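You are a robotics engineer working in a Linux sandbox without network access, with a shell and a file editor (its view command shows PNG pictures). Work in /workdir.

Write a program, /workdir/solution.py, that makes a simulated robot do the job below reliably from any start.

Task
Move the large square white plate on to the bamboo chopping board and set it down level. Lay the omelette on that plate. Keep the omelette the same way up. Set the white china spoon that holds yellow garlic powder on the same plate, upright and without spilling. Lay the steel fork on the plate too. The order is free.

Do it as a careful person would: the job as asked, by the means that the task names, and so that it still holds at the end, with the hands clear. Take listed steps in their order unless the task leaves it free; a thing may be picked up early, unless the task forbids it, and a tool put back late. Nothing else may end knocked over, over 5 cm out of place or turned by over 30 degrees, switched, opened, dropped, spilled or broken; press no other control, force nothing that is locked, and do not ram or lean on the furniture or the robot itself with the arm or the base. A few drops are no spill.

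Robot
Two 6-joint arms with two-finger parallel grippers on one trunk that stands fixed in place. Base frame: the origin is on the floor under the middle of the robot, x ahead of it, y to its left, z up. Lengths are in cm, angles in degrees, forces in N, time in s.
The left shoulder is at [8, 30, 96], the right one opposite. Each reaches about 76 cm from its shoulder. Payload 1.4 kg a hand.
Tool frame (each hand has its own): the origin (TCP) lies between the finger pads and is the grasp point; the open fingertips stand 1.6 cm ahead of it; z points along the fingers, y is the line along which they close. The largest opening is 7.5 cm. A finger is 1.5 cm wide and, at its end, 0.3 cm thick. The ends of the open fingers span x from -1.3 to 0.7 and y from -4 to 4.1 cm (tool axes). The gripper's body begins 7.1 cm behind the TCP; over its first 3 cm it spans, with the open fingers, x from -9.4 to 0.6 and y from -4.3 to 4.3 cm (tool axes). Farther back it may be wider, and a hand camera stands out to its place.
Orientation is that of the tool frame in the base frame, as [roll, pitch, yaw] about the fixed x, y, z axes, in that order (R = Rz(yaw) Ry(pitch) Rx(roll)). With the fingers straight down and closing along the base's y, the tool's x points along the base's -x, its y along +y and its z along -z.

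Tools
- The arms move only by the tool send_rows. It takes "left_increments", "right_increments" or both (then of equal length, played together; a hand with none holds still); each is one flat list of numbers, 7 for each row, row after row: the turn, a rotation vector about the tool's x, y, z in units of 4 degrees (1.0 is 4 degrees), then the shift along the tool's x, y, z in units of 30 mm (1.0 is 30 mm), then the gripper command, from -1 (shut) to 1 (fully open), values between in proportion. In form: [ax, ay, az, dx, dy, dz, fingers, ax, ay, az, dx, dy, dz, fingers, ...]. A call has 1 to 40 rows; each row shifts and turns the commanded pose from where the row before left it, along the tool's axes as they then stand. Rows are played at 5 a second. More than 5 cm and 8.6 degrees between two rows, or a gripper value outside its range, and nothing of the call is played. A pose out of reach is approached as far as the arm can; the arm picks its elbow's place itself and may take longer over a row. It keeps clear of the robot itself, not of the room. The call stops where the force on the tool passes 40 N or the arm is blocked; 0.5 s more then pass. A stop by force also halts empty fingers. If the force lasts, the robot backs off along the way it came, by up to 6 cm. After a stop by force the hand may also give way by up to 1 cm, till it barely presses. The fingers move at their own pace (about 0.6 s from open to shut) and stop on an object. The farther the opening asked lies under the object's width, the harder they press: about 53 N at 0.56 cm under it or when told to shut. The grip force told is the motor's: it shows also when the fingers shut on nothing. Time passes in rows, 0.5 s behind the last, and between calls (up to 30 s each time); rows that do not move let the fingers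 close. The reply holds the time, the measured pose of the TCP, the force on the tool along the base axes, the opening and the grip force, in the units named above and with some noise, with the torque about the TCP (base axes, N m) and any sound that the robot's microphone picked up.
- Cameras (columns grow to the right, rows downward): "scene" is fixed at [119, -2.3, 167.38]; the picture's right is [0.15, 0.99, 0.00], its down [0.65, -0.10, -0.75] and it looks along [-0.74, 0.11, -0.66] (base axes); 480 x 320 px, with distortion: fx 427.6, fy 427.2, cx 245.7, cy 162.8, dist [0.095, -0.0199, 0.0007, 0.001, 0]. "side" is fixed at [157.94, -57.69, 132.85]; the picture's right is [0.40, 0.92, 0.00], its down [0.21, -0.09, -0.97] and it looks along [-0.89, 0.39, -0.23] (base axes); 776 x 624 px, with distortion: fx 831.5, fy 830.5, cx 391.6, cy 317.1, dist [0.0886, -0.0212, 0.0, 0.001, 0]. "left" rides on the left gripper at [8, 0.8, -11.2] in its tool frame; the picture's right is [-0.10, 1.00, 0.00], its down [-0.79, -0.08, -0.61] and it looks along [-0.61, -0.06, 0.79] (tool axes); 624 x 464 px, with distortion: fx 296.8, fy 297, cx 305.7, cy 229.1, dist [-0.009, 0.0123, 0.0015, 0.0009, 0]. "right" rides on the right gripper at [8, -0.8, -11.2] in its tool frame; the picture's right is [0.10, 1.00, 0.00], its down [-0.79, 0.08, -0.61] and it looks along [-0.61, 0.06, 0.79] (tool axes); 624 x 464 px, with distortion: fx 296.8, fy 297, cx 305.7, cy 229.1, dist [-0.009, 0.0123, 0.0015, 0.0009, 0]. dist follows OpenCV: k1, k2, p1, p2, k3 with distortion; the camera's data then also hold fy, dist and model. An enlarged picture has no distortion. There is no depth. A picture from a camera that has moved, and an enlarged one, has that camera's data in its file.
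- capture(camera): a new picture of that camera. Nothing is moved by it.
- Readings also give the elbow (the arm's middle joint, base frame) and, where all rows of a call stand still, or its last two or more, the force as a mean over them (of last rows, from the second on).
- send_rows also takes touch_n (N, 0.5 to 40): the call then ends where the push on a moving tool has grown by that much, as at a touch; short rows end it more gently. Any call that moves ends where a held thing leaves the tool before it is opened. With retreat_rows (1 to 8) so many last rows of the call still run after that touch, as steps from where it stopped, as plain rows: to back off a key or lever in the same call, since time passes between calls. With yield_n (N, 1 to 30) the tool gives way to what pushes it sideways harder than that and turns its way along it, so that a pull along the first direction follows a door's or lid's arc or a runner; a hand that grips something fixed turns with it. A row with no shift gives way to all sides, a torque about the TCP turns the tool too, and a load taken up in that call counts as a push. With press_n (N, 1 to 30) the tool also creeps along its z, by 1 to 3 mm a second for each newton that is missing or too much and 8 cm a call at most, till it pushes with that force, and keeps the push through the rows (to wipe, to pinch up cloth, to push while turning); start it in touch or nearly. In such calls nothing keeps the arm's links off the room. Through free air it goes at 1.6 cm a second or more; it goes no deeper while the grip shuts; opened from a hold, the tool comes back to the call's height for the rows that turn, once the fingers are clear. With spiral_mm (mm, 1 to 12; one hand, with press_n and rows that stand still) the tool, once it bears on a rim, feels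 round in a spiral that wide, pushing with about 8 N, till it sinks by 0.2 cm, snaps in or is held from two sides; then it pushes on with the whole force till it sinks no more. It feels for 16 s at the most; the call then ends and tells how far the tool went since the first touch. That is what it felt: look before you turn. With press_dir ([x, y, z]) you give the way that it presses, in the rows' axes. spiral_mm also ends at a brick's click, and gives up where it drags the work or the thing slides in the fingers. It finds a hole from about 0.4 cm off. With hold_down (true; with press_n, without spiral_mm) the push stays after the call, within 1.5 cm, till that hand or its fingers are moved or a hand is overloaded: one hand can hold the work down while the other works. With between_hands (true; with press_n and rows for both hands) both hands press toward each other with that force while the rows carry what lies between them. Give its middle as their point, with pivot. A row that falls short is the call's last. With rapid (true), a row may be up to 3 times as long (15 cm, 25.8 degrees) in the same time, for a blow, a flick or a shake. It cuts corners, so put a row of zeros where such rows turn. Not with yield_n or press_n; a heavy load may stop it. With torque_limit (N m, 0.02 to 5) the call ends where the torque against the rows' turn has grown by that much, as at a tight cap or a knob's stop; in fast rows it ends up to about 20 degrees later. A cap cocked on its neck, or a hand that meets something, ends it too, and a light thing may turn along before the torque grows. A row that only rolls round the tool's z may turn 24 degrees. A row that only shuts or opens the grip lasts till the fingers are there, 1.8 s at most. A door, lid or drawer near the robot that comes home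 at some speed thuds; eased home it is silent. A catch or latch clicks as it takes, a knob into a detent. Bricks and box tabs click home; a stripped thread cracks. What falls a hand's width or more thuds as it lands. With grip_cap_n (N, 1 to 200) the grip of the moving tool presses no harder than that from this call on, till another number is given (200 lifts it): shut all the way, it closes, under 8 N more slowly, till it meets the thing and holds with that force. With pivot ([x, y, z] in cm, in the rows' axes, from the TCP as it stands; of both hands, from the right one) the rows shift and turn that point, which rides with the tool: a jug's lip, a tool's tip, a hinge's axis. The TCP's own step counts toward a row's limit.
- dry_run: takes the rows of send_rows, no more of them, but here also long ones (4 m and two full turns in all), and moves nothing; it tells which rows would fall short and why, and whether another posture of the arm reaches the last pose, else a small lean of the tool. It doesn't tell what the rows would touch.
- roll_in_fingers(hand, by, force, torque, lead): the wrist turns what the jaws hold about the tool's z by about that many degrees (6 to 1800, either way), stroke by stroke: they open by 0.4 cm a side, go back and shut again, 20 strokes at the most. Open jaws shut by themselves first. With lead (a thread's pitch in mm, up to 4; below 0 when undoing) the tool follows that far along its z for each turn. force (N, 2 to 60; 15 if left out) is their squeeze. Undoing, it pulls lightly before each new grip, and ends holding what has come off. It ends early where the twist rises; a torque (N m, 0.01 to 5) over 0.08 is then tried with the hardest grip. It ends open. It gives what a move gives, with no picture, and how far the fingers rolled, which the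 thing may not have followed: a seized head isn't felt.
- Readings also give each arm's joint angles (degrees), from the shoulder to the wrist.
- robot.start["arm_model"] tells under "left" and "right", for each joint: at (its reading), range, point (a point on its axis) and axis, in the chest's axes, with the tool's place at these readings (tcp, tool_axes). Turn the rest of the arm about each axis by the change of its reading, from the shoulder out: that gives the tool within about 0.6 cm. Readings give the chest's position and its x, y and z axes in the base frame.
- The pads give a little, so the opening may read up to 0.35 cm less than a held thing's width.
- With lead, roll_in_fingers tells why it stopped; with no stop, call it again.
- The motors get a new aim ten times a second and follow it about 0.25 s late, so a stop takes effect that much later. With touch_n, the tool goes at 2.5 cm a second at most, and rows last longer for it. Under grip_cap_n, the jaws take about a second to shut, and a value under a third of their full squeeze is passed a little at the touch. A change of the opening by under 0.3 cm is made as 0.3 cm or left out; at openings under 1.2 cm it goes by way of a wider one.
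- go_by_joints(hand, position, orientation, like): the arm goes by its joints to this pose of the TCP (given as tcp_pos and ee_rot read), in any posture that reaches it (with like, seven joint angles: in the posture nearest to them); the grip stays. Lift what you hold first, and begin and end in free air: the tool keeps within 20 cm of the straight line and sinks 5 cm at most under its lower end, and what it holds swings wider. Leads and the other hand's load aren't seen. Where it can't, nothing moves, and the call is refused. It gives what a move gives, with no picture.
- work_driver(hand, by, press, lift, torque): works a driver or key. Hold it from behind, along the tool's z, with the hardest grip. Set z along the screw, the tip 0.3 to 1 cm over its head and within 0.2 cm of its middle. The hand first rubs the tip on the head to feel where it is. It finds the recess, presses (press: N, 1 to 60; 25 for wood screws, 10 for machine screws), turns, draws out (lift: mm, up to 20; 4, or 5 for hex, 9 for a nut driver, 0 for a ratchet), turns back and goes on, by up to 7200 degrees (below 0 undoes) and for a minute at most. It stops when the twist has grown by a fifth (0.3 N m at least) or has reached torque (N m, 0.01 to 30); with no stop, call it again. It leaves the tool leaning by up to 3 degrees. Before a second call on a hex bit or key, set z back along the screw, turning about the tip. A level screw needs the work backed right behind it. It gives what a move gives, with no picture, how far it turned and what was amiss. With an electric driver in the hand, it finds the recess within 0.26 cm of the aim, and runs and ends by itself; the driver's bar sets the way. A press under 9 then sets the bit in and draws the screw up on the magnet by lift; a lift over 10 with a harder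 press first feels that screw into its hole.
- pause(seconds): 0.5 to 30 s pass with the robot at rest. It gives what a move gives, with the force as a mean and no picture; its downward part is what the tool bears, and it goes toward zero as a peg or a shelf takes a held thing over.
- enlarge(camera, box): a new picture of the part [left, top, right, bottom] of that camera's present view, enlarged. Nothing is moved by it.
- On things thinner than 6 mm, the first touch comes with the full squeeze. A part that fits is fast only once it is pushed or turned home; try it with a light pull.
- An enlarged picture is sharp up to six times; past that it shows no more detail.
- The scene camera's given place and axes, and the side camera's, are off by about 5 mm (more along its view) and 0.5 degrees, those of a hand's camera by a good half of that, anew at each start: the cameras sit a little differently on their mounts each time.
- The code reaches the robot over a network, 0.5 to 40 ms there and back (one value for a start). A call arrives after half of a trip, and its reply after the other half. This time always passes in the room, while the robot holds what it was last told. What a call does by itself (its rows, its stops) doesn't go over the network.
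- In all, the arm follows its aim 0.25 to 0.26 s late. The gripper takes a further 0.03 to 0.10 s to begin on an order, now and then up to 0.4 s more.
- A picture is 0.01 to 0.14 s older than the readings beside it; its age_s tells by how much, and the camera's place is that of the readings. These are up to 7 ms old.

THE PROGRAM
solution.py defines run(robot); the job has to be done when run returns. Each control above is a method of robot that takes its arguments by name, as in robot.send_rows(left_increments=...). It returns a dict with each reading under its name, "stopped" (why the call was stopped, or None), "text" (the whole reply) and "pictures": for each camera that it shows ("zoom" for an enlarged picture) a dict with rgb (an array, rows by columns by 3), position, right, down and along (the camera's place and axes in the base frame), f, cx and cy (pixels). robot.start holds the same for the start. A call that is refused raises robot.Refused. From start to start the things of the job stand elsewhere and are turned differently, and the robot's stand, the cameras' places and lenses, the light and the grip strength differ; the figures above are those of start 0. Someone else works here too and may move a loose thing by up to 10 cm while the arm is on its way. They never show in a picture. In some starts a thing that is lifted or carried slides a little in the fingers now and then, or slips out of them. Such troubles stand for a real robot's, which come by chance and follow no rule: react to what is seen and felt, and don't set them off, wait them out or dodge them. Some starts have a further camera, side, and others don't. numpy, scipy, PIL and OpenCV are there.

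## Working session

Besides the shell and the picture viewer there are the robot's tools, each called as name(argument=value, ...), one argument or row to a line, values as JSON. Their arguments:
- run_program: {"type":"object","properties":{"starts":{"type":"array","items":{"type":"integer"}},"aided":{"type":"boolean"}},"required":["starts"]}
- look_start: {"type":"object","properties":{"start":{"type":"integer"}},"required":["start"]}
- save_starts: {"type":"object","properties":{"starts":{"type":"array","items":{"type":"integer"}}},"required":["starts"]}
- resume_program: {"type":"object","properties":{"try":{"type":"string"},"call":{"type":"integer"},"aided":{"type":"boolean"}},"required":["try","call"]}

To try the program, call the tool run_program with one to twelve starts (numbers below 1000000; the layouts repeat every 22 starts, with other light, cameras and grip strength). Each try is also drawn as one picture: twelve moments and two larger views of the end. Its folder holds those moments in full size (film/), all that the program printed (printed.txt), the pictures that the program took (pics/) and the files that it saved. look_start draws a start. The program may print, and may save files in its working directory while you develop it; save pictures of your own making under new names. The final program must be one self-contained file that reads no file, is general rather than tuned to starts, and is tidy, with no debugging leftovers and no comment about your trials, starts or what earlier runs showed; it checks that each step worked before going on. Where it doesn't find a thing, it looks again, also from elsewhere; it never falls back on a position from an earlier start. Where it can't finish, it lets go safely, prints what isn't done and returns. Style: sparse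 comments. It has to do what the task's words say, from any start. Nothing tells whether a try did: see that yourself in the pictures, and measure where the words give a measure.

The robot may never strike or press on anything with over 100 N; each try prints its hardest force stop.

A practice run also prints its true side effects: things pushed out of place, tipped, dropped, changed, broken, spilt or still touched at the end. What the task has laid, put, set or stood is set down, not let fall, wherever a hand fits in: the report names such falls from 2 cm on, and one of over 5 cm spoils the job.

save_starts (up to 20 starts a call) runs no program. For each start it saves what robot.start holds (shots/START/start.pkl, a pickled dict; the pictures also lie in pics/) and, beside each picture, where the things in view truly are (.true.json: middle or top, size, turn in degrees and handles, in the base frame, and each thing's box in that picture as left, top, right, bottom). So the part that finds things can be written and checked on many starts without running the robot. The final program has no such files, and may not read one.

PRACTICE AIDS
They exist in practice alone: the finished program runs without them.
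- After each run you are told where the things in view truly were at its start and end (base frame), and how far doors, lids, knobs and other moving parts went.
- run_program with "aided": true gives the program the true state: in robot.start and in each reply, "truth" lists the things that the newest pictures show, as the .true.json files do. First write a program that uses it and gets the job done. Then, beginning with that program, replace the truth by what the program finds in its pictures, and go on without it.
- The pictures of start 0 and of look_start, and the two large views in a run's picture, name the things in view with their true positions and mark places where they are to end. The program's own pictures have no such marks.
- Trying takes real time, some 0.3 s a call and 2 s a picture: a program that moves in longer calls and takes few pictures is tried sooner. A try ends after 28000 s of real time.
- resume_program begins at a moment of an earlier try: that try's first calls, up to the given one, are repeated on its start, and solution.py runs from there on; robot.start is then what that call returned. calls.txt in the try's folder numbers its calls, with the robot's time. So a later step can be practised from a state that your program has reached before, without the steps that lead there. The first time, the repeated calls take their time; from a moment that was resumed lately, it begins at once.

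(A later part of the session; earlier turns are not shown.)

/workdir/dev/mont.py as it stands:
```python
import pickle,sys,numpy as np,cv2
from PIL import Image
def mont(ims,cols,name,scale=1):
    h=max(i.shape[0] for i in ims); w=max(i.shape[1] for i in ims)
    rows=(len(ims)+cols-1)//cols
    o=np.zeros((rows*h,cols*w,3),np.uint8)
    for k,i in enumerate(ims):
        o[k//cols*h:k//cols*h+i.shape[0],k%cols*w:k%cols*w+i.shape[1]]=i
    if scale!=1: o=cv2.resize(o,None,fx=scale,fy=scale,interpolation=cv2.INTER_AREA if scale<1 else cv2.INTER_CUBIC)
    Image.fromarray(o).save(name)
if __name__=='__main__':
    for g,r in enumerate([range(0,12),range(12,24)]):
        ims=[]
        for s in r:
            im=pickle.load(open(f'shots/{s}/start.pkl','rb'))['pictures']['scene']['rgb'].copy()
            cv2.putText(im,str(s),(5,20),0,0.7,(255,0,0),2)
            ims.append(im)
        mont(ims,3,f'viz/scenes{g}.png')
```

run_program(
  starts=[44,46,48,56,57,58,60,61,62,63,64,65],
  aided=true,
)

```text
start 44: the program ran to its end; ended at 350 s after 191 calls; force stops 0; side effects: none; picture: runs/015_start44/film.png
truly, at the start (base frame, cm): square dinner plate middle [50.0, -12.0, 93.1], turned -90.0 degrees; chopping board top [50.7, 10.5, 91.7], turned 0.0 degrees; omelette middle [46.5, 33.0, 91.0]; china garlic spoon middle [57.9, 30.4, 91.4], turned 100.0 degrees; fork middle [35.4, 42.6, 91.1], turned 83.0 degrees; bamboo chopping board middle [49.0, 13.0, 90.9], turned 0.0 degrees; kitchen scale tare button middle [39.4, -17.5, 91.9], slid to -0.0 (shut 0.0, open 0.2); kitchen scale middle [48.0, -12.0, 90.9], turned -90.0 degrees
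truly, at the end (base frame, cm): square dinner plate middle [49.4, 11.9, 93.0], turned -89.0 degrees; chopping board top [50.7, 10.5, 91.7], turned 0.0 degrees; omelette middle [48.4, 7.4, 93.6]; china garlic spoon middle [52.7, 16.0, 93.9], turned 169.0 degrees; fork middle [49.6, 12.2, 94.1], turned -25.0 degrees; kitchen scale tare button middle [39.4, -17.5, 91.9], slid to -0.0 (shut 0.0, open 0.2); kitchen scale middle [48.0, -12.0, 90.9], turned -90.0 degrees; bamboo chopping board middle [49.0, 13.0, 90.9], turned 0.0 degrees
truly, parts that move: kitchen scale tare button slides from 0 (shut) to 2 (open) mm: -0 at the start, -0 to -0 on the way, -0 at the end; top right island drawer slides from 0 (shut) to 475 (open) mm: 0 at the start, 0 to 0 on the way, 0 at the end; second right island drawer slides from 0 (shut) to 475 (open) mm: 0 at the start, 0 to 0 on the way, 0 at the end; island cupboard door turns from 0 (shut) to 108 (open) degrees: 0 at the start, 0 to 0 on the way, 0 at the end
   #80 stopped in row 2 (left hand): the held thing left the tool; the commanded pose is now the measured one 
#80 settle left (34.91 40.57 92.92 y-95) !! Stopped stopped in row 2 (left hand): the held thing left the tool
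#80 lay . fork !! Stopped stopped in row 2 (left hand): the held thing left the tool; the commanded pose is no
real 908

start 46: the program ran to its end; ended at 290 s after 159 calls; force stops 0; side effects: none; picture: runs/015_start46/film.png
truly, at the start (base frame, cm): square dinner plate middle [50.0, -12.0, 93.1], turned -90.0 degrees; chopping board top [50.7, 10.5, 91.7], turned 0.0 degrees; omelette middle [46.5, 33.0, 91.0]; china garlic spoon middle [54.1, 41.5, 91.4], turned 93.0 degrees; fork middle [38.3, 38.6, 91.1], turned -132.0 degrees; bamboo chopping board middle [49.0, 13.0, 90.9], turned 0.0 degrees; kitchen scale tare button middle [39.4, -17.5, 91.9], slid to -0.0 (shut 0.0, open 0.2); kitchen scale middle [48.0, -12.0, 90.9], turned -90.0 degrees
truly, at the end (base frame, cm): square dinner plate middle [49.0, 11.7, 93.0], turned -92.0 degrees; chopping board top [50.7, 10.5, 91.7], turned 0.0 degrees; omelette middle [46.2, 7.7, 93.6]; china garlic spoon middle [49.7, 16.1, 93.9], turned -21.0 degrees; fork middle [49.2, 12.0, 94.1], turned 156.0 degrees; kitchen scale tare button middle [39.4, -17.5, 91.9], slid to -0.0 (shut 0.0, open 0.2); kitchen scale middle [48.0, -12.0, 90.9], turned -90.0 degrees; bamboo chopping board middle [49.0, 13.0, 90.9], turned 0.0 degrees
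truly, parts that move: kitchen scale tare button slides from 0 (shut) to 2 (open) mm: -0 at the start, -0 to -0 on the way, -0 at the end; top right island drawer slides from 0 (shut) to 475 (open) mm: 0 at the start, 0 to 0 on the way, 0 at the end; second right island drawer slides from 0 (shut) to 475 (open) mm: 0 at the start, 0 to 0 on the way, 0 at the end; island cupboard door turns from 0 (shut) to 108 (open) degrees: 0 at the start, 0 to 0 on the way, 0 at the end

real 795

start 48: the program ran to its end; ended at 354 s after 193 calls; force stops 0; side effects: fork was let fall 4 cm into its place; picture: runs/015_start48/film.png
truly, at the start (base frame, cm): square dinner plate middle [55.0, -7.0, 93.1], turned -90.0 degrees; chopping board top [55.7, 15.5, 91.7], turned 0.0 degrees; omelette middle [51.5, 38.0, 91.0]; china garlic spoon middle [61.9, 47.1, 91.4], turned 97.0 degrees; fork middle [46.0, 55.9, 91.1], turned -74.0 degrees; kitchen scale tare button middle [44.4, -12.5, 91.9], slid to -0.0 (shut 0.0, open 0.2); bamboo chopping board middle [54.0, 18.0, 90.9], turned 0.0 degrees; kitchen scale middle [53.0, -7.0, 90.9], turned -90.0 degrees; top right island drawer middle [62.7, -13.0, 77.9], slid to 0.0 (shut 0.0, open 47.5); island cupboard door middle [42.9, 44.9, 51.0], turned to 0.0 degrees (shut 0.0, open 108.0); second right island drawer middle [62.7, -13.0, 63.5], slid to 0.0 (shut 0.0, open 47.5)
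truly, at the end (base frame, cm): square dinner plate middle [54.4, 16.3, 93.0], turned -89.0 degrees; chopping board top [55.7, 15.5, 91.7], turned 0.0 degrees; omelette middle [51.5, 38.0, 91.0]; china garlic spoon middle [53.8, 21.1, 93.9], turned -20.0 degrees; fork middle [52.4, 33.8, 90.9], turned -158.0 degrees; kitchen scale tare button middle [44.4, -12.5, 91.9], slid to -0.0 (shut 0.0, open 0.2); bamboo chopping board middle [54.0, 18.0, 90.9], turned 0.0 degrees
truly, parts that move: kitchen scale tare button slides from 0 (shut) to 2 (open) mm: -0 at the start, -0 to -0 on the way, -0 at the end; top right island drawer slides from 0 (shut) to 475 (open) mm: 0 at the start, 0 to 0 on the way, 0 at the end; island cupboard door turns from 0 (shut) to 108 (open) degrees: 0 at the start, 0 to 0 on the way, 0 at the end; second right island drawer slides from 0 (shut) to 475 (open) mm: 0 at the start, 0 to 0 on the way, 0 at the end
ext_thing . !! Lost the fork is not to be found, or cannot be taken
#183 next_thing . !! Lost the fork is not to be found, or cannot be taken
#188 next_thing . !! Lost the fork is not to be found, or cannot be taken
#193 next_thing . !! Lost the fork is not to be found, or cannot be taken
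Not done: the fork is not on the plate; the omelette is not on the plate (the fork is not to be found, or cann
real 1025

start 56: the program ran to its end; ended at 288 s after 157 calls; force stops 0; side effects: none; picture: runs/015_start56/film.png
truly, at the start (base frame, cm): square dinner plate middle [50.0, -22.0, 93.1], turned -90.0 degrees; chopping board top [50.7, 0.5, 91.7], turned 0.0 degrees; omelette middle [46.5, 23.0, 91.0]; china garlic spoon middle [56.9, 20.2, 91.4], turned -170.0 degrees; fork middle [43.2, 34.4, 91.1], turned 64.0 degrees; kitchen scale tare button middle [39.4, -27.5, 91.9], slid to -0.0 (shut 0.0, open 0.2); bamboo chopping board middle [49.0, 3.0, 90.9], turned 0.0 degrees; kitchen scale middle [48.0, -22.0, 90.9], turned -90.0 degrees
truly, at the end (base frame, cm): square dinner plate middle [49.0, 1.9, 93.0], turned -75.0 degrees; chopping board top [50.7, 0.5, 91.7], turned 0.0 degrees; omelette middle [45.7, -1.1, 93.6]; china garlic spoon middle [52.5, 5.0, 93.9], turned 148.0 degrees; fork middle [48.8, 2.3, 94.0], turned -33.0 degrees; kitchen scale tare button middle [39.4, -27.5, 91.9], slid to -0.0 (shut 0.0, open 0.2); kitchen scale middle [48.0, -22.0, 90.9], turned -90.0 degrees
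truly, parts that move: kitchen scale tare button slides from 0 (shut) to 2 (open) mm: -0 at the start, -0 to -0 on the way, -0 at the end; top right island drawer slides from 0 (shut) to 475 (open) mm: 0 at the start, 0 to 0 on the way, 0 at the end; second right island drawer slides from 0 (shut) to 475 (open) mm: 0 at the start, 0 to 0 on the way, 0 at the end

real 766

start 57: the program ran to its end; ended at 294 s after 159 calls; force stops 0; side effects: none; picture: runs/015_start57/film.png
truly, at the start (base frame, cm): square dinner plate middle [50.0, -12.0, 93.1], turned -90.0 degrees; chopping board top [50.7, 10.5, 91.7], turned 0.0 degrees; omelette middle [46.5, 33.0, 91.0]; china garlic spoon middle [50.6, 43.3, 91.4], turned -153.0 degrees; fork middle [37.2, 40.0, 91.1], turned -97.0 degrees; bamboo chopping board middle [49.0, 13.0, 90.9], turned 0.0 degrees; kitchen scale tare button middle [39.4, -17.5, 91.9], slid to -0.0 (shut 0.0, open 0.2); kitchen scale middle [48.0, -12.0, 90.9], turned -90.0 degrees
truly, at the end (base frame, cm): square dinner plate middle [49.7, 11.8, 93.0], turned -89.0 degrees; chopping board top [50.7, 10.5, 91.7], turned 0.0 degrees; omelette middle [48.9, 7.3, 93.6]; china garlic spoon middle [52.7, 15.2, 93.9], turned 157.0 degrees; fork middle [50.0, 12.0, 94.1], turned 157.0 degrees; kitchen scale tare button middle [39.4, -17.5, 91.9], slid to -0.0 (shut 0.0, open 0.2); kitchen scale middle [48.0, -12.0, 90.9], turned -90.0 degrees; bamboo chopping board middle [49.0, 13.0, 90.9], turned 0.0 degrees
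truly, parts that move: kitchen scale tare button slides from 0 (shut) to 2 (open) mm: -0 at the start, -0 to -0 on the way, -0 at the end; top right island drawer slides from 0 (shut) to 475 (open) mm: 0 at the start, 0 to 0 on the way, 0 at the end; second right island drawer slides from 0 (shut) to 475 (open) mm: 0 at the start, 0 to 0 on the way, 0 at the end; island cupboard door turns from 0 (shut) to 108 (open) degrees: 0 at the start, 0 to 0 on the way, 0 at the end

real 776

start 58: the program ran to its end; ended at 296 s after 160 calls; force stops 0; side effects: none; picture: runs/015_start58/film.png
truly, at the start (base frame, cm): square dinner plate middle [50.0, -12.0, 93.1], turned -90.0 degrees; chopping board top [50.7, 10.5, 91.7], turned 0.0 degrees; omelette middle [46.5, 33.0, 91.0]; china garlic spoon middle [54.7, 43.5, 91.4], turned -128.0 degrees; fork middle [39.5, 36.7, 91.1], turned 61.0 degrees; bamboo chopping board middle [49.0, 13.0, 90.9], turned 0.0 degrees; kitchen scale tare button middle [39.4, -17.5, 91.9], slid to -0.0 (shut 0.0, open 0.2); kitchen scale middle [48.0, -12.0, 90.9], turned -90.0 degrees
truly, at the end (base frame, cm): square dinner plate middle [49.3, 11.5, 93.0], turned -90.0 degrees; chopping board top [50.7, 10.5, 91.7], turned 0.0 degrees; omelette middle [48.2, 7.2, 93.5]; china garlic spoon middle [52.4, 15.2, 93.9], turned 157.0 degrees; fork middle [49.0, 12.1, 94.1], turned -24.0 degrees; kitchen scale tare button middle [39.4, -17.5, 91.9], slid to -0.0 (shut 0.0, open 0.2); kitchen scale middle [48.0, -12.0, 90.9], turned -90.0 degrees; bamboo chopping board middle [49.0, 13.0, 90.9], turned 0.0 degrees
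truly, parts that move: kitchen scale tare button slides from 0 (shut) to 2 (open) mm: -0 at the start, -0 to -0 on the way, -0 at the end; top right island drawer slides from 0 (shut) to 475 (open) mm: 0 at the start, 0 to 0 on the way, 0 at the end; second right island drawer slides from 0 (shut) to 475 (open) mm: 0 at the start, 0 to 0 on the way, 0 at the end; island cupboard door turns from 0 (shut) to 108 (open) degrees: 0 at the start, 0 to 0 on the way, 0 at the end

real 805

start 60: the program ran to its end; ended at 287 s after 158 calls; force stops 0; side effects: none; picture: runs/015_start60/film.png
truly, at the start (base frame, cm): square dinner plate middle [50.0, -12.0, 93.1], turned -90.0 degrees; chopping board top [50.7, 10.5, 91.7], turned 0.0 degrees; omelette middle [46.5, 33.0, 91.0]; china garlic spoon middle [57.2, 42.0, 91.4], turned -117.0 degrees; fork middle [43.0, 48.3, 91.1], turned -107.0 degrees; bamboo chopping board middle [49.0, 13.0, 90.9], turned 0.0 degrees; kitchen scale tare button middle [39.4, -17.5, 91.9], slid to -0.0 (shut 0.0, open 0.2); kitchen scale middle [48.0, -12.0, 90.9], turned -90.0 degrees
truly, at the end (base frame, cm): square dinner plate middle [49.1, 11.6, 93.0], turned -90.0 degrees; chopping board top [50.7, 10.5, 91.7], turned 0.0 degrees; omelette middle [46.4, 8.2, 93.5]; china garlic spoon middle [52.0, 15.2, 93.9], turned 153.0 degrees; fork middle [48.7, 12.1, 94.2], turned 157.0 degrees; kitchen scale tare button middle [39.4, -17.5, 91.9], slid to -0.0 (shut 0.0, open 0.2); bamboo chopping board middle [49.0, 13.0, 90.9], turned 0.0 degrees; kitchen scale middle [48.0, -12.0, 90.9], turned -90.0 degrees
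truly, parts that move: kitchen scale tare button slides from 0 (shut) to 2 (open) mm: -0 at the start, -0 to -0 on the way, -0 at the end; top right island drawer slides from 0 (shut) to 475 (open) mm: 0 at the start, 0 to 0 on the way, 0 at the end; second right island drawer slides from 0 (shut) to 475 (open) mm: 0 at the start, 0 to 0 on the way, 0 at the end; island cupboard door turns from 0 (shut) to 108 (open) degrees: 0 at the start, 0 to 0 on the way, 0 at the end

real 794

start 61: the program ran to its end; ended at 310 s after 161 calls; force stops 0; side effects: none; picture: runs/015_start61/film.png
truly, at the start (base frame, cm): square dinner plate middle [55.0, -7.0, 93.1], turned -90.0 degrees; chopping board top [55.7, 15.5, 91.7], turned 0.0 degrees; omelette middle [51.5, 38.0, 91.0]; china garlic spoon middle [56.2, 46.8, 91.4], turned -156.0 degrees; fork middle [42.8, 50.3, 91.1], turned -95.0 degrees; kitchen scale tare button middle [44.4, -12.5, 91.9], slid to -0.0 (shut 0.0, open 0.2); bamboo chopping board middle [54.0, 18.0, 90.9], turned 0.0 degrees; kitchen scale middle [53.0, -7.0, 90.9], turned -90.0 degrees; top right island drawer middle [62.7, -13.0, 77.9], slid to 0.0 (shut 0.0, open 47.5); island cupboard door middle [42.9, 44.9, 51.0], turned to 0.0 degrees (shut 0.0, open 108.0); second right island drawer middle [62.7, -13.0, 63.5], slid to 0.0 (shut 0.0, open 47.5)
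truly, at the end (base frame, cm): square dinner plate middle [54.3, 16.7, 93.0], turned -91.0 degrees; chopping board top [55.7, 15.5, 91.7], turned 0.0 degrees; omelette middle [54.2, 11.8, 93.6]; china garlic spoon middle [57.0, 20.3, 93.9], turned 163.0 degrees; fork middle [54.4, 17.3, 94.1], turned 167.0 degrees; kitchen scale tare button middle [44.4, -12.5, 91.9], slid to -0.0 (shut 0.0, open 0.2); bamboo chopping board middle [54.0, 18.0, 90.9], turned 0.0 degrees; kitchen scale middle [53.0, -7.0, 90.9], turned -90.0 degrees
truly, parts that move: kitchen scale tare button slides from 0 (shut) to 2 (open) mm: -0 at the start, -0 to -0 on the way, -0 at the end; top right island drawer slides from 0 (shut) to 475 (open) mm: 0 at the start, 0 to 0 on the way, 0 at the end; island cupboard door turns from 0 (shut) to 108 (open) degrees: 0 at the start, 0 to 0 on the way, 0 at the end; second right island drawer slides from 0 (shut) to 475 (open) mm: 0 at the start, 0 to 0 on the way, 0 at the end

real 828

start 62: the program ran to its end; ended at 325 s after 180 calls; force stops 0; side effects: none; picture: runs/015_start62/film.png
truly, at the start (base frame, cm): square dinner plate middle [50.0, -12.0, 93.1], turned -90.0 degrees; chopping board top [50.7, 10.5, 91.7], turned 0.0 degrees; omelette middle [46.5, 33.0, 91.0]; china garlic spoon middle [58.0, 32.1, 91.4], turned -93.0 degrees; fork middle [37.9, 46.8, 91.1], turned -90.0 degrees; bamboo chopping board middle [49.0, 13.0, 90.9], turned 0.0 degrees; kitchen scale tare button middle [39.4, -17.5, 91.9], slid to -0.0 (shut 0.0, open 0.2); kitchen scale middle [48.0, -12.0, 90.9], turned -90.0 degrees
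truly, at the end (base frame, cm): square dinner plate middle [49.5, 11.7, 93.0], turned -89.0 degrees; chopping board top [50.7, 10.5, 91.7], turned 0.0 degrees; omelette middle [46.8, 7.7, 93.6]; china garlic spoon middle [52.2, 15.2, 93.9], turned 162.0 degrees; fork middle [49.7, 12.1, 94.1], turned 158.0 degrees; kitchen scale tare button middle [39.4, -17.5, 91.9], slid to -0.0 (shut 0.0, open 0.2); bamboo chopping board middle [49.0, 13.0, 90.9], turned 0.0 degrees; kitchen scale middle [48.0, -12.0, 90.9], turned -90.0 degrees
truly, parts that move: kitchen scale tare button slides from 0 (shut) to 2 (open) mm: -0 at the start, -0 to -0 on the way, -0 at the end; top right island drawer slides from 0 (shut) to 475 (open) mm: 0 at the start, 0 to 0 on the way, 0 at the end; second right island drawer slides from 0 (shut) to 475 (open) mm: 0 at the start, 0 to 0 on the way, 0 at the end
#74 lay . fork !! Lost the fork has been moved
real 906

start 63: the program ran to its end; ended at 322 s after 177 calls; force stops 0; side effects: none; picture: runs/015_start63/film.png
truly, at the start (base frame, cm): square dinner plate middle [50.0, -12.0, 93.1], turned -90.0 degrees; chopping board top [50.7, 10.5, 91.7], turned 0.0 degrees; omelette middle [46.5, 33.0, 91.0]; china garlic spoon middle [54.8, 28.7, 91.4], turned 168.0 degrees; fork middle [43.4, 39.2, 91.1], turned -180.0 degrees; bamboo chopping board middle [49.0, 13.0, 90.9], turned 0.0 degrees; kitchen scale tare button middle [39.4, -17.5, 91.9], slid to -0.0 (shut 0.0, open 0.2); kitchen scale middle [48.0, -12.0, 90.9], turned -90.0 degrees
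truly, at the end (base frame, cm): square dinner plate middle [49.6, 11.7, 93.0], turned -89.0 degrees; chopping board top [50.7, 10.5, 91.7], turned 0.0 degrees; omelette middle [48.6, 7.1, 93.6]; china garlic spoon middle [52.4, 15.3, 93.9], turned 156.0 degrees; fork middle [50.2, 12.0, 94.1], turned 159.0 degrees; kitchen scale tare button middle [39.4, -17.5, 91.9], slid to -0.0 (shut 0.0, open 0.2); kitchen scale middle [48.0, -12.0, 90.9], turned -90.0 degrees; bamboo chopping board middle [49.0, 13.0, 90.9], turned 0.0 degrees
truly, parts that move: kitchen scale tare button slides from 0 (shut) to 2 (open) mm: -0 at the start, -0 to -0 on the way, -0 at the end; top right island drawer slides from 0 (shut) to 475 (open) mm: 0 at the start, 0 to 0 on the way, 0 at the end; second right island drawer slides from 0 (shut) to 475 (open) mm: 0 at the start, 0 to 0 on the way, 0 at the end; island cupboard door turns from 0 (shut) to 108 (open) degrees: 0 at the start, 0 to 0 on the way, 0 at the end
#72 lay . fork !! Lost the fork has been moved
real 939

start 64: the program ran to its end; ended at 330 s after 198 calls; force stops 0; side effects: fork was let fall 2 cm into its place; picture: runs/015_start64/film.png
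truly, at the start (base frame, cm): square dinner plate middle [50.0, -12.0, 93.1], turned -90.0 degrees; chopping board top [50.7, 10.5, 91.7], turned 0.0 degrees; omelette middle [46.5, 33.0, 91.0]; china garlic spoon middle [56.3, 32.0, 91.4], turned -147.0 degrees; fork middle [44.8, 45.5, 91.1], turned 12.0 degrees; bamboo chopping board middle [49.0, 13.0, 90.9], turned 0.0 degrees; kitchen scale tare button middle [39.4, -17.5, 91.9], slid to -0.0 (shut 0.0, open 0.2); kitchen scale middle [48.0, -12.0, 90.9], turned -90.0 degrees
truly, at the end (base frame, cm): square dinner plate middle [49.4, 11.0, 93.0], turned -91.0 degrees; chopping board top [50.7, 10.5, 91.7], turned 0.0 degrees; omelette middle [47.2, 32.9, 91.0]; china garlic spoon middle [52.5, 14.6, 93.9], turned 153.0 degrees; fork middle [44.9, 28.4, 91.1], turned 1.0 degrees; kitchen scale tare button middle [39.4, -17.5, 91.9], slid to -0.0 (shut 0.0, open 0.2); bamboo chopping board middle [49.0, 13.0, 90.9], turned 0.0 degrees; kitchen scale middle [48.0, -12.0, 90.9], turned -90.0 degrees
truly, parts that move: kitchen scale tare button slides from 0 (shut) to 2 (open) mm: -0 at the start, -0 to -0 on the way, -0 at the end; top right island drawer slides from 0 (shut) to 475 (open) mm: 0 at the start, 0 to 0 on the way, 0 at the end; second right island drawer slides from 0 (shut) to 475 (open) mm: 0 at the start, 0 to 0 on the way, 0 at the end; island cupboard door turns from 0 (shut) to 108 (open) degrees: 0 at the start, 0 to 0 on the way, 0 at the end
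ext_thing . !! Lost the fork is not to be found, or cannot be taken
#188 next_thing . !! Lost the fork is not to be found, or cannot be taken
#193 next_thing . !! Lost the fork is not to be found, or cannot be taken
#198 next_thing . !! Lost the fork is not to be found, or cannot be taken
Not done: the fork is not on the plate; the omelette is not on the plate (the fork is not to be found, or cann
real 953

start 65: the program ran to its end; ended at 290 s after 160 calls; force stops 0; side effects: none; picture: runs/015_start65/film.png
truly, at the start (base frame, cm): square dinner plate middle [50.0, -17.0, 93.1], turned -90.0 degrees; chopping board top [50.7, 5.5, 91.7], turned 0.0 degrees; omelette middle [46.5, 28.0, 91.0]; china garlic spoon middle [57.0, 29.9, 91.4], turned -90.0 degrees; fork middle [38.0, 32.0, 91.1], turned -90.0 degrees; kitchen scale tare button middle [39.4, -22.5, 91.9], slid to -0.0 (shut 0.0, open 0.2); bamboo chopping board middle [49.0, 8.0, 90.9], turned 0.0 degrees; kitchen scale middle [48.0, -17.0, 90.9], turned -90.0 degrees
truly, at the end (base frame, cm): square dinner plate middle [48.9, 6.6, 93.0], turned -89.0 degrees; chopping board top [50.7, 5.5, 91.7], turned 0.0 degrees; omelette middle [46.6, 2.5, 93.6]; china garlic spoon middle [50.0, 11.7, 93.9], turned -32.0 degrees; fork middle [49.3, 7.0, 94.1], turned 154.0 degrees; kitchen scale tare button middle [39.4, -22.5, 91.9], slid to -0.0 (shut 0.0, open 0.2); kitchen scale middle [48.0, -17.0, 90.9], turned -90.0 degrees; bamboo chopping board middle [49.0, 8.0, 90.9], turned 0.0 degrees
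truly, parts that move: kitchen scale tare button slides from 0 (shut) to 2 (open) mm: -0 at the start, -0 to -0 on the way, -0 at the end; top right island drawer slides from 0 (shut) to 475 (open) mm: 0 at the start, 0 to 0 on the way, 0 at the end; second right island drawer slides from 0 (shut) to 475 (open) mm: 0 at the start, 0 to 0 on the way, 0 at the end; island cupboard door turns from 0 (shut) to 108 (open) degrees: 0 at the start, 0 to 0 on the way, 0 at the end

real 832
```

```bash
cd /workdir; for s in 48 64 44; do echo == $s; awk '/move_plate/{f=1} f' runs/015_start$s/trace.txt | cut -c1-170 | grep -v "laying_plan\|board_is" | sed -n 7,50p; done
```

```text
== 48
#65 look_round .
#65 next_thing . -> fork
#66 grip (7.5,) o=7.46 f=0.0 z=105.09
#68 travel miss [ 0.25 -0.13  0.09] [ 0.2 -0.3 -0.3] z=97.94 bias [-0.15  0.04 -0.03  0.25 -0.18 -0.26] F=[-5.0, -3.1, -2.3] o=7.46
#70 find fork 2v (45.52 56.12 90.03 y-74) score 0.31 off [-0.07 -0.17  0.03] -0
#70 find spoon 2v (61.40 49.32 90.00 y96) score 0.49 off [ 0.09 -0.05  0.  ] -1
#70 close_in . fork -> plan m=-0.74 lean=25 bank=-8 hold=(-0.16 -0.09 2.13 y4) place=(54.31 17.32 93.67 y165)
#71 grip (3.0,) o=3.01 f=0.0 z=98.00
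#72 glide miss [ 0.04 -0.18 -0.56] [-0.4  0.5  0.3] z=94.39 bias [-0.08 -0.46 -0.15  0.19 -0.13  0.16] F=[5.9, 2.0, 1.0] o=3.01
#74 find fork 2v (45.60 56.12 90.03 y-73) score 0.32 off [ 0.01 -0.17  0.03] 0
#75 glide miss [ 0.11 -0.08 -0.12] [ 0.  -0.1 -0.3] z=92.74 bias [-0.09 -0.46 -0.39  0.56 -0.15  0.12] F=[3.7, 1.7, 0.4] o=3.01
#76 glide miss [ 0.13 -0.17  0.22] [ 0.  -0.2 -0.2] z=92.37 bias [-0.09 -0.46 -0.39  0.56 -0.15  0.12] F=[-5.0, -2.5, -0.5] o=3.01
#77 lower miss [ 0.2  -0.05  0.18] [ 0.2 -0.4 -0.1] z=92.33 bias [-0.09 -0.46 -0.39  0.56 -0.15  0.12] F=[1.5, 0.2, 1.7] o=3.01
      TRUE #78 fork [46.0, 55.9, 91.1] yaw -74.0 tilt 3
#78 grip (0, 30) o=0.57 f=32.9 z=92.16
#80 find fork 2v (45.76 56.20 90.06 y-73) score 0.38 off [ 0.17 -0.09  0.16] 0
#80 look_at_hold (-0.28 -0.24 2.10 y4)
      TRUE #81 fork [45.8, 55.8, 92.0] yaw -74.0 tilt 3
#81 glide miss [-0.06 -0.3  -0.22] [-0.2  0.5 -0.3] z=93.10 bias [-0.02 -0.47 -0.68  0.45 -0.15  0.11] F=[-1.1, -1.4, -2.7] o=0.57
      TRUE #82 fork [52.4, 33.8, 90.9] yaw -158.0 tilt 99
   #82 stopped in row 29 (left hand): the held thing left the tool; the commanded pose is now the measured one | left joints allow a turn about the tool's z of: [150.0, -
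#82 lay . fork !! Stopped stopped in row 29 (left hand): the held thing left the tool; the commanded pose is now the measured one
#83 grip (1.7000000000000002,) o=1.69 f=0.0 z=98.04
#84 glide miss [-0.14  0.18  0.11] [ 0.  -0.3  0.2] z=100.75 bias [0. 0. 0. 0. 0. 0.] F=[-6.3, 0.5, -2.4] o=1.69
#85 glide miss [-0.08  0.19 -0.33] [-0.1  0.5  0.1] z=103.39 bias [-0.13 -0.16 -0.28  0.03 -0.14 -0.14] F=[3.7, 0.6, -0.3] o=1.69
#85 let_go .
#87 travel miss [-0.05 -0.15  0.27] [ 0.2 -0.8 -0.1] z=105.27 bias [ 0.15  0.34 -0.06 -0.05 -0.06  0.14] F=[1.6, -0.8, 1.9] o=1.69
#88 find plate 1v (54.17 16.74 91.80 y2) score 0.64 off [-0.06 -0.    0.1 ] 0
#90 find omelette 1v (51.28 38.36 90.00 y25) score 0.58 off [ 0.08 -0.06  0.  ] 2
#91 find spoon 1v (61.40 49.32 90.00 y96) score 0.51 off [ 0.09 -0.05  0.  ] -1
#94 find fork 3v (51.60 34.36 90.03 y-153) score 0.03 off [-0.52  0.13  1.03] 5
#95 find fork 1v (51.80 34.64 90.03 y-155) score 0.10 off [-0.32  0.41  1.03] 3
#95 seek . .
#95 look_round .
#95 next_thing . -> spoon
#96 grip (7.5,) o=7.46 f=0.0 z=105.17
#98 travel miss [0.13 0.29 0.05] [-0.2 -0.1 -0.1] z=97.38 bias [-0.03 -0.31  1.26 -0.43 -0.38 -0.21] F=[-7.4, 0.5, -2.0] o=7.46
#100 find spoon 2v (61.40 48.92 90.00 y88) score 0.21 off [ 0.09 -0.45  0.  ] -9
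#100 find fork 2v (51.00 35.28 90.03 y-159) score 0.08 off [-1.12  1.05  1.03] -1
#100 find omelette 2v (51.04 39.20 90.00 y33) score 0.12 off [-0.16  0.78  0.  ] 10
#100 close_in . spoon -> plan m=-1.45 lean=44 bank=-8 hold=(-0.48 0.24 2.23 y168) place=(55.85 20.94 92.83 y-15)
#101 grip (6.0,) o=5.96 f=0.1 z=96.58
#102 glide miss [-0.17 -0.28 -0.8 ] [-0.2  1.   0. ] z=94.23 bias [ 0.07 -0.58  0.64 -0.45 -0.25  0.02] F=[7.3, 0.2, 2.3] o=5.96
#104 find spoon 2v (61.32 49.32 90.00 y80) score 0.14 off [ 0.01 -0.05  0.  ] -17
== 64
#63 look_round .
#63 next_thing . -> fork
#64 grip (7.5,) o=7.51 f=0.1 z=105.07
#66 travel miss [ 0.07 -0.07 -0.16] [-0.3  0.3  0.4] z=97.58 bias [-0.03 -0.06 -0.17 -0.01  0.04  0.11] F=[-3.7, -2.7, -1.1] o=7.51
#68 find fork 2v (43.08 44.44 90.03 y13) score 0.37 off [-0.1  -0.38  0.03] 1
#68 find omelette 2v (44.80 32.06 90.00 y26) score 0.49 off [-0.19 -0.28  0.  ] 3
#68 find spoon 2v (53.08 30.16 90.00 y-145) score 0.28 off [-0.21 -0.27  0.  ] 2
#68 close_in . fork -> plan m=-0.10 lean=20 bank=0 hold=(-0.79 0.00 1.90 y-180) place=(48.22 10.82 93.65 y-25)
#69 grip (3.0,) o=3.02 f=0.1 z=97.66
#70 glide miss [0.   0.19 0.27] [ 0.4 -0.4  0.2] z=95.00 bias [-0.05  0.24 -0.16  0.12  0.17  0.09] F=[-0.9, 0.7, 1.9] o=3.02
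#72 find fork 2v (43.16 44.44 90.03 y13) score 0.35 off [-0.02 -0.38  0.03] 1
#73 glide miss [-0.02  0.09  0.06] [-0.  -0.4  0.1] z=92.69 bias [-0.08  0.44 -0.37  0.38  0.09  0.09] F=[3.3, 2.3, 3.2] o=3.02
#74 glide miss [-0.1   0.1   0.03] [0.  0.1 0.2] z=91.96 bias [-0.08  0.44 -0.37  0.38  0.09  0.09] F=[-1.2, 0.7, 1.3] o=3.02
#74 lower miss [-0.1   0.1   0.03] [0.  0.1 0.2] z=91.96 bias [-0.08  0.44 -0.37  0.38  0.09  0.09] F=[-1.2, 0.7, 1.3] o=3.02
      TRUE #75 fork [44.8, 45.4, 91.1] yaw 13.0 tilt 0
#75 grip (0, 30) o=0.68 f=33.0 z=91.72
#77 find fork 2v (43.08 44.20 90.06 y14) score 0.31 off [-0.1  -0.52  0.06] 0
#77 look_at_hold (-0.73 0.33 1.66 y180)
      TRUE #78 fork [44.7, 45.3, 92.0] yaw 13.0 tilt 1
#78 glide miss [-0.1  -0.16 -0.26] [-0.3  0.6 -0.1] z=92.66 bias [-0.08  0.13 -0.35  0.1   0.09  0.09] F=[-1.9, -1.2, -2.2] o=0.68
      TRUE #79 fork [45.7, 29.0, 91.7] yaw 5.0 tilt 5
   #79 stopped in row 23 (left hand): the held thing left the tool; the commanded pose is now the measured one | left joints allow a turn about the tool's z of: [120.0, -
#79 lay . fork !! Stopped stopped in row 23 (left hand): the held thing left the tool; the commanded pose is now the measured one
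#80 grip (1.7000000000000002,) o=1.73 f=0.0 z=97.06
#81 glide miss [-0.07 -0.18  0.05] [ 0.  -0.1 -0.1] z=99.71 bias [0. 0. 0. 0. 0. 0.] F=[-5.0, 0.4, -2.2] o=1.73
#82 glide miss [-0.12 -0.17 -0.32] [ 0.1  0.5 -0.1] z=102.56 bias [ 0.13 -0.04 -0.48  0.13  0.05  0.09] F=[-0.8, 0.1, -3.0] o=1.73
#82 let_go .
#84 travel miss [-0.03 -0.18  0.2 ] [ 0.2 -0.7 -0.1] z=105.20 bias [ 0.42  0.46 -0.43  0.13  0.13  0.43] F=[1.1, -0.4, 1.6] o=1.73
#85 find plate 1v (48.01 10.36 91.80 y0) score 0.64 off [-0.06 -0.    0.1 ] 1
#87 find omelette 1v (44.80 32.06 90.00 y26) score 0.57 off [-0.19 -0.28  0.  ] 3
#88 find spoon 1v (53.00 30.00 90.00 y-145) score 0.27 off [-0.29 -0.43  0.  ] 2
#91 find fork 3v (41.32 27.92 90.03 y6) score 0.09 off [-2.9  -0.41  0.23] 0
#92 find fork 1v (42.92 28.40 90.03 y-165) score 0.11 off [-1.3   0.07  0.23] -171
#92 seek . .
#92 look_round .
#92 next_thing . -> omelette
#93 grip (7.5,) o=7.45 f=0.1 z=105.15
#95 travel miss [-0.16  0.33 -0.04] [0.1 0.4 0.3] z=97.47 bias [ 0.18  0.44 -0.39 -0.18  0.19  0.3 ] F=[-3.1, 1.0, -1.0] o=7.45
#97 find omelette 2v (44.92 31.94 90.00 y23) score 0.55 off [-0.07 -0.4   0.  ] -0
#97 find fork 2v (44.24 27.80 90.03 y2) score 0.14 off [ 0.02 -0.53  0.23] -3
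#97 find spoon 2v (53.08 30.08 90.00 y-149) score 0.10 off [-0.21 -0.35  0.  ] -2
#97 close_in . omelette -> plan m=-1.71 lean=30 bank=0 hold=(-0.39 0.07 1.91 y170) place=(47.01 5.86 93.25 y-25)
#98 grip (7.5,) o=7.45 f=0.1 z=97.51
#99 glide miss [ 0.21 -0.11  0.11] [-0.2 -0.  -0.2] z=94.82 bias [ 0.13  0.14  0.17 -0.43  0.02  0.31] F=[-1.2, -0.6, 1.7] o=7.45
== 44
#64 look_round .
#64 next_thing . -> fork
#65 grip (7.5,) o=7.45 f=0.0 z=105.07
#67 travel miss [-0.03  0.13  0.19] [-0.2 -0.4 -0. ] z=97.83 bias [-0.14  0.39 -0.41  0.39 -0.15 -0.39] F=[-2.4, 0.5, -1.2] o=7.45
#69 find fork 2v (35.08 41.48 90.03 y84) score 0.29 off [ 0.1  -0.12  0.03] 0
#69 find omelette 2v (46.36 31.76 90.00 y22) score 0.52 off [ 0.28 -0.24  0.  ] -1
#69 close_in . fork -> plan m=-0.13 lean=25 bank=0 hold=(-0.84 -0.00 1.89 y180) place=(49.03 11.26 93.65 y-24)
#70 grip (3.0,) o=2.99 f=0.1 z=97.83
#71 glide miss [ 0.2  -0.22  0.14] [ 0.  -0.2  0.2] z=94.87 bias [ 0.13  0.25  0.01  0.03 -0.1   0.21] F=[-0.2, -0.5, 1.3] o=2.99
#73 find fork 2v (35.16 41.24 90.03 y84) score 0.28 off [ 0.18 -0.36  0.03] 1
#74 glide miss [ 0.08 -0.01 -0.11] [-0.1  0.5 -0.3] z=92.52 bias [ 0.13 -0.2   0.36 -0.16 -0.12 -0.03] F=[1.0, -0.4, 2.2] o=2.99
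#75 glide miss [-0.03 -0.04 -0.15] [-0.1  0.1 -0.1] z=91.78 bias [ 0.13 -0.2   0.36 -0.16 -0.12 -0.03] F=[2.3, -0.6, 0.4] o=2.99
#75 lower miss [-0.03 -0.04 -0.15] [-0.1  0.1 -0.1] z=91.78 bias [ 0.13 -0.2   0.36 -0.16 -0.12 -0.03] F=[2.3, -0.6, 0.4] o=2.99
      TRUE #76 fork [35.5, 42.6, 91.1] yaw 84.0 tilt 0
#76 grip (0, 30) o=0.64 f=45.9 z=91.74
#78 find fork 2v (35.80 41.24 90.06 y86) score 0.24 off [ 0.72 -0.36  0.06] 2
#78 look_at_hold (-0.72 0.85 1.68 y178)
      TRUE #79 fork [35.1, 42.7, 91.9] yaw 85.0 tilt 1
#79 glide miss [-0.29 -0.07 -0.39] [-0.   0.6 -0.1] z=92.53 bias [ 0.07 -0.26 -0.26  0.04 -0.12 -0.04] F=[0.2, -0.2, -1.8] o=0.64
      TRUE #80 fork [35.3, 42.5, 91.1] yaw 86.0 tilt 0
   #80 stopped in row 2 (left hand): the held thing left the tool; the commanded pose is now the measured one | left joints allow a turn about the tool's z of: [200.0, -4
#80 settle left (34.91 40.57 92.92 y-95) !! Stopped stopped in row 2 (left hand): the held thing left the tool; the commanded pose is now the measured one
#80 lay . fork !! Stopped stopped in row 2 (left hand): the held thing left the tool; the commanded pose is now the measured one
#81 grip (1.7000000000000002,) o=1.7 f=0.1 z=92.96
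#82 glide miss [-0.06  0.05 -0.21] [-0.2  0.3  0.1] z=95.35 bias [0. 0. 0. 0. 0. 0.] F=[4.3, 1.2, 0.0] o=1.7
#83 glide miss [-0.1   0.04 -0.2 ] [-0.4  0.5  0.3] z=98.48 bias [-0.07 -0.29  0.02 -0.21 -0.17  0.09] F=[-4.7, 1.5, -3.5] o=1.7
#83 let_go .
#85 travel miss [0.02 0.17 0.24] [ 0.3 -0.5  0.1] z=105.24 bias [-0.29 -0.12  0.32 -0.18 -0.16 -0.14] F=[0.0, -0.3, 0.1] o=1.7
#86 find plate 1v (48.83 10.81 91.80 y1) score 0.61 off [-0.17 -0.1   0.1 ] -0
#88 find spoon 1v (57.40 31.16 90.00 y95) score 0.35 off [ 0.23 -0.02  0.  ] -5
#89 find omelette 1v (46.48 31.76 90.00 y22) score 0.53 off [ 0.4  -0.24  0.  ] -1
#92 find fork 3v (34.92 41.40 90.03 y88) score 0.19 off [ 0.04 -0.1   0.03] 1
#93 find fork 1v (35.20 41.28 90.03 y90) score 0.19 off [ 0.32 -0.22  0.03] 4
#93 seek . .
#93 look_round .
#93 next_thing . -> fork
#94 grip (7.5,) o=7.5 f=0.1 z=105.20
#96 travel miss [-0.01 -0.09 -0.1 ] [-0.1  0.2 -0.1] z=97.54 bias [-0.08 -0.2   0.23 -0.17 -0.21 -0.11] F=[-3.7, 0.2, -1.8] o=7.5
#98 find fork 2v (35.12 41.36 90.03 y87) score 0.29 off [ 0.24 -0.14  0.03] 1
#98 find omelette 2v (46.36 31.76 90.00 y22) score 0.52 off [ 0.28 -0.24  0.  ] -1
#98 close_in . fork -> plan m=-0.13 lean=25 bank=0 hold=(-0.84 0.00 1.89 y180) place=(49.03 11.26 93.65 y-24)
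#99 grip (3.0,) o=2.99 f=0.0 z=97.58
#100 glide miss [ 0.1  -0.07  0.17] [ 0.5 -0.3  0. ] z=94.89 bias [ 0.09 -0.16  0.27 -0.16  0.11  0.16] F=[2.5, -1.4, 2.2] o=2.99
#102 find fork 2v (35.20 41.12 90.03 y90) score 0.27 off [ 0.32 -0.38  0.03] 4
```

View /workdir/runs/015_start48/film.png

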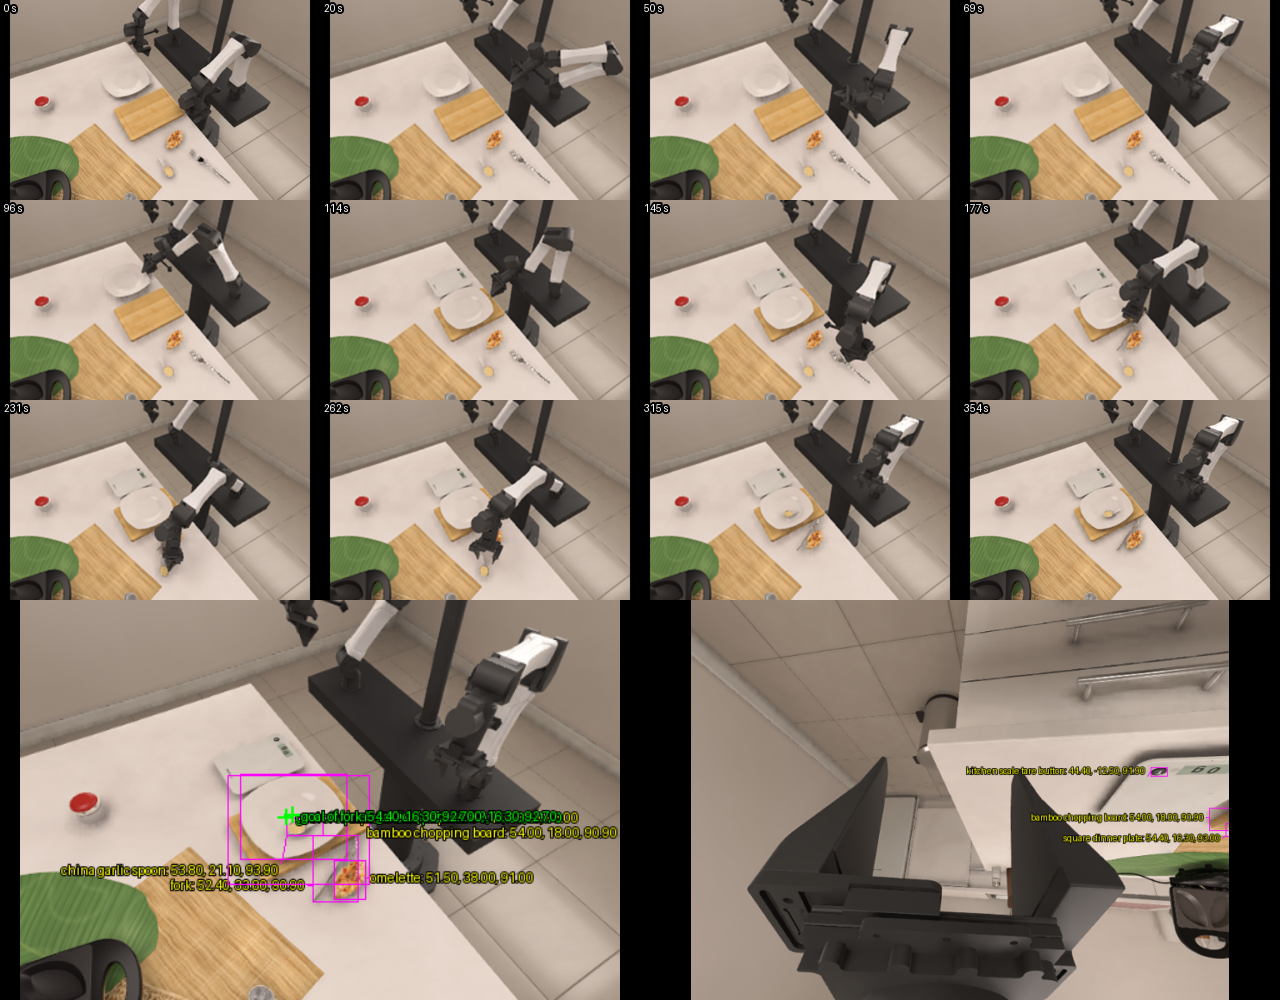

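```bash
cd /workdir; cat dev/show.py dev/lib.py | head -80; ls runs/015_start48/pics | tail -50 | tr '\n' ' '; echo;  ls runs/015_start64/pics | tail -60 | tr '\n' ' '
```

```text
from lib import *
def load(run):
    d=pickle.load(open(glob.glob(f'/workdir/runs/{run}/views.pkl')[0],'rb')); return d
def draw(im,v,shape,pose,col):
    pts=outline(shape.distance,0.5)[0]; P=pose.carry(np.c_[pts,shape.top(*pts.T)])
    for p in v.project(P): cv2.circle(im,(int(round(p[0])),int(round(p[1]))),0,col,1)
if __name__=='__main__':
    ims=[]
    for a in sys.argv[1:]:
        run,n,name=a.split(':'); d=load(run)
        for f in d['finds']:
            if f['n']==int(n) and f['name']==name:
                for i in f['ids']:
                    v=load_view(d['views'][i]); im=d['views'][i]['rgb'].copy(); im[v.free<0.5]=(im[v.free<0.5]*[1,.8,.8]).astype(np.uint8)
                    draw(im,v,SHAPES[name],Pose(*f['pose']),(255,0,0))
                    if f['truth']: draw(im,v,SHAPES[name],Pose(*f['truth']),(0,200,0))
                    cv2.putText(im,a,(5,20),0,0.6,(0,0,255),2); ims.append(im)
    mont(ims,2 if len(ims)<=4 else 3,'/workdir/viz/a.png',1 if len(ims)<=4 else 0.8)
import glob,pickle,json,sys,time
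sys.path.insert(0,'/workdir/dev')
for _f in sorted(glob.glob('/workdir/src/[a-z]_*.py'))+['/workdir/dev/tp.py']: exec(compile(open(_f).read(),_f,'exec'))
from mont import mont
197_zoom.json 197_zoom.png 198_zoom.json 198_zoom.png 199_zoom.json 199_zoom.png 200_zoom.json 200_zoom.png 201_zoom.json 201_zoom.png 203_zoom.json 203_zoom.png 204_zoom.json 204_zoom.png 205_zoom.json 205_zoom.png 206_zoom.json 206_zoom.png 207_zoom.json 207_zoom.png 208_zoom.json 208_zoom.png 209_zoom.json 209_zoom.png 210_zoom.json 210_zoom.png 211_zoom.json 211_zoom.png 212_zoom.json 212_zoom.png 213_zoom.json 213_zoom.png 214_zoom.json 214_zoom.png 215_zoom.json 215_zoom.png 216_zoom.json 216_zoom.png 217_zoom.json 217_zoom.png 218_zoom.json 218_zoom.png 220_zoom.json 220_zoom.png 221_zoom.json 221_zoom.png 222_zoom.json 222_zoom.png 223_zoom.json 223_zoom.png 
197_zoom.json 197_zoom.png 198_zoom.json 198_zoom.png 199_zoom.json 199_zoom.png 200_zoom.json 200_zoom.png 201_zoom.json 201_zoom.png 202_zoom.json 202_zoom.png 203_zoom.json 203_zoom.png 204_zoom.json 204_zoom.png 205_zoom.json 205_zoom.png 206_zoom.json 206_zoom.png 208_zoom.json 208_zoom.png 209_zoom.json 209_zoom.png 210_zoom.json 210_zoom.png 211_zoom.json 211_zoom.png 212_zoom.json 212_zoom.png 213_zoom.json 213_zoom.png 214_zoom.json 214_zoom.png 215_zoom.json 215_zoom.png 216_zoom.json 216_zoom.png 217_zoom.json 217_zoom.png 218_zoom.json 218_zoom.png 219_zoom.json 219_zoom.png 220_zoom.json 220_zoom.png 221_zoom.json 221_zoom.png 222_zoom.json 222_zoom.png 223_zoom.json 223_zoom.png 224_zoom.json 224_zoom.png 225_zoom.json 225_zoom.png 226_zoom.json 226_zoom.png 227_zoom.json 227_zoom.png 
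```

```bash
cd /workdir/dev; python3 show.py 015_start48:95:fork 015_start64:97:fork 015_start48:100:fork
```

```text
(no output)
```

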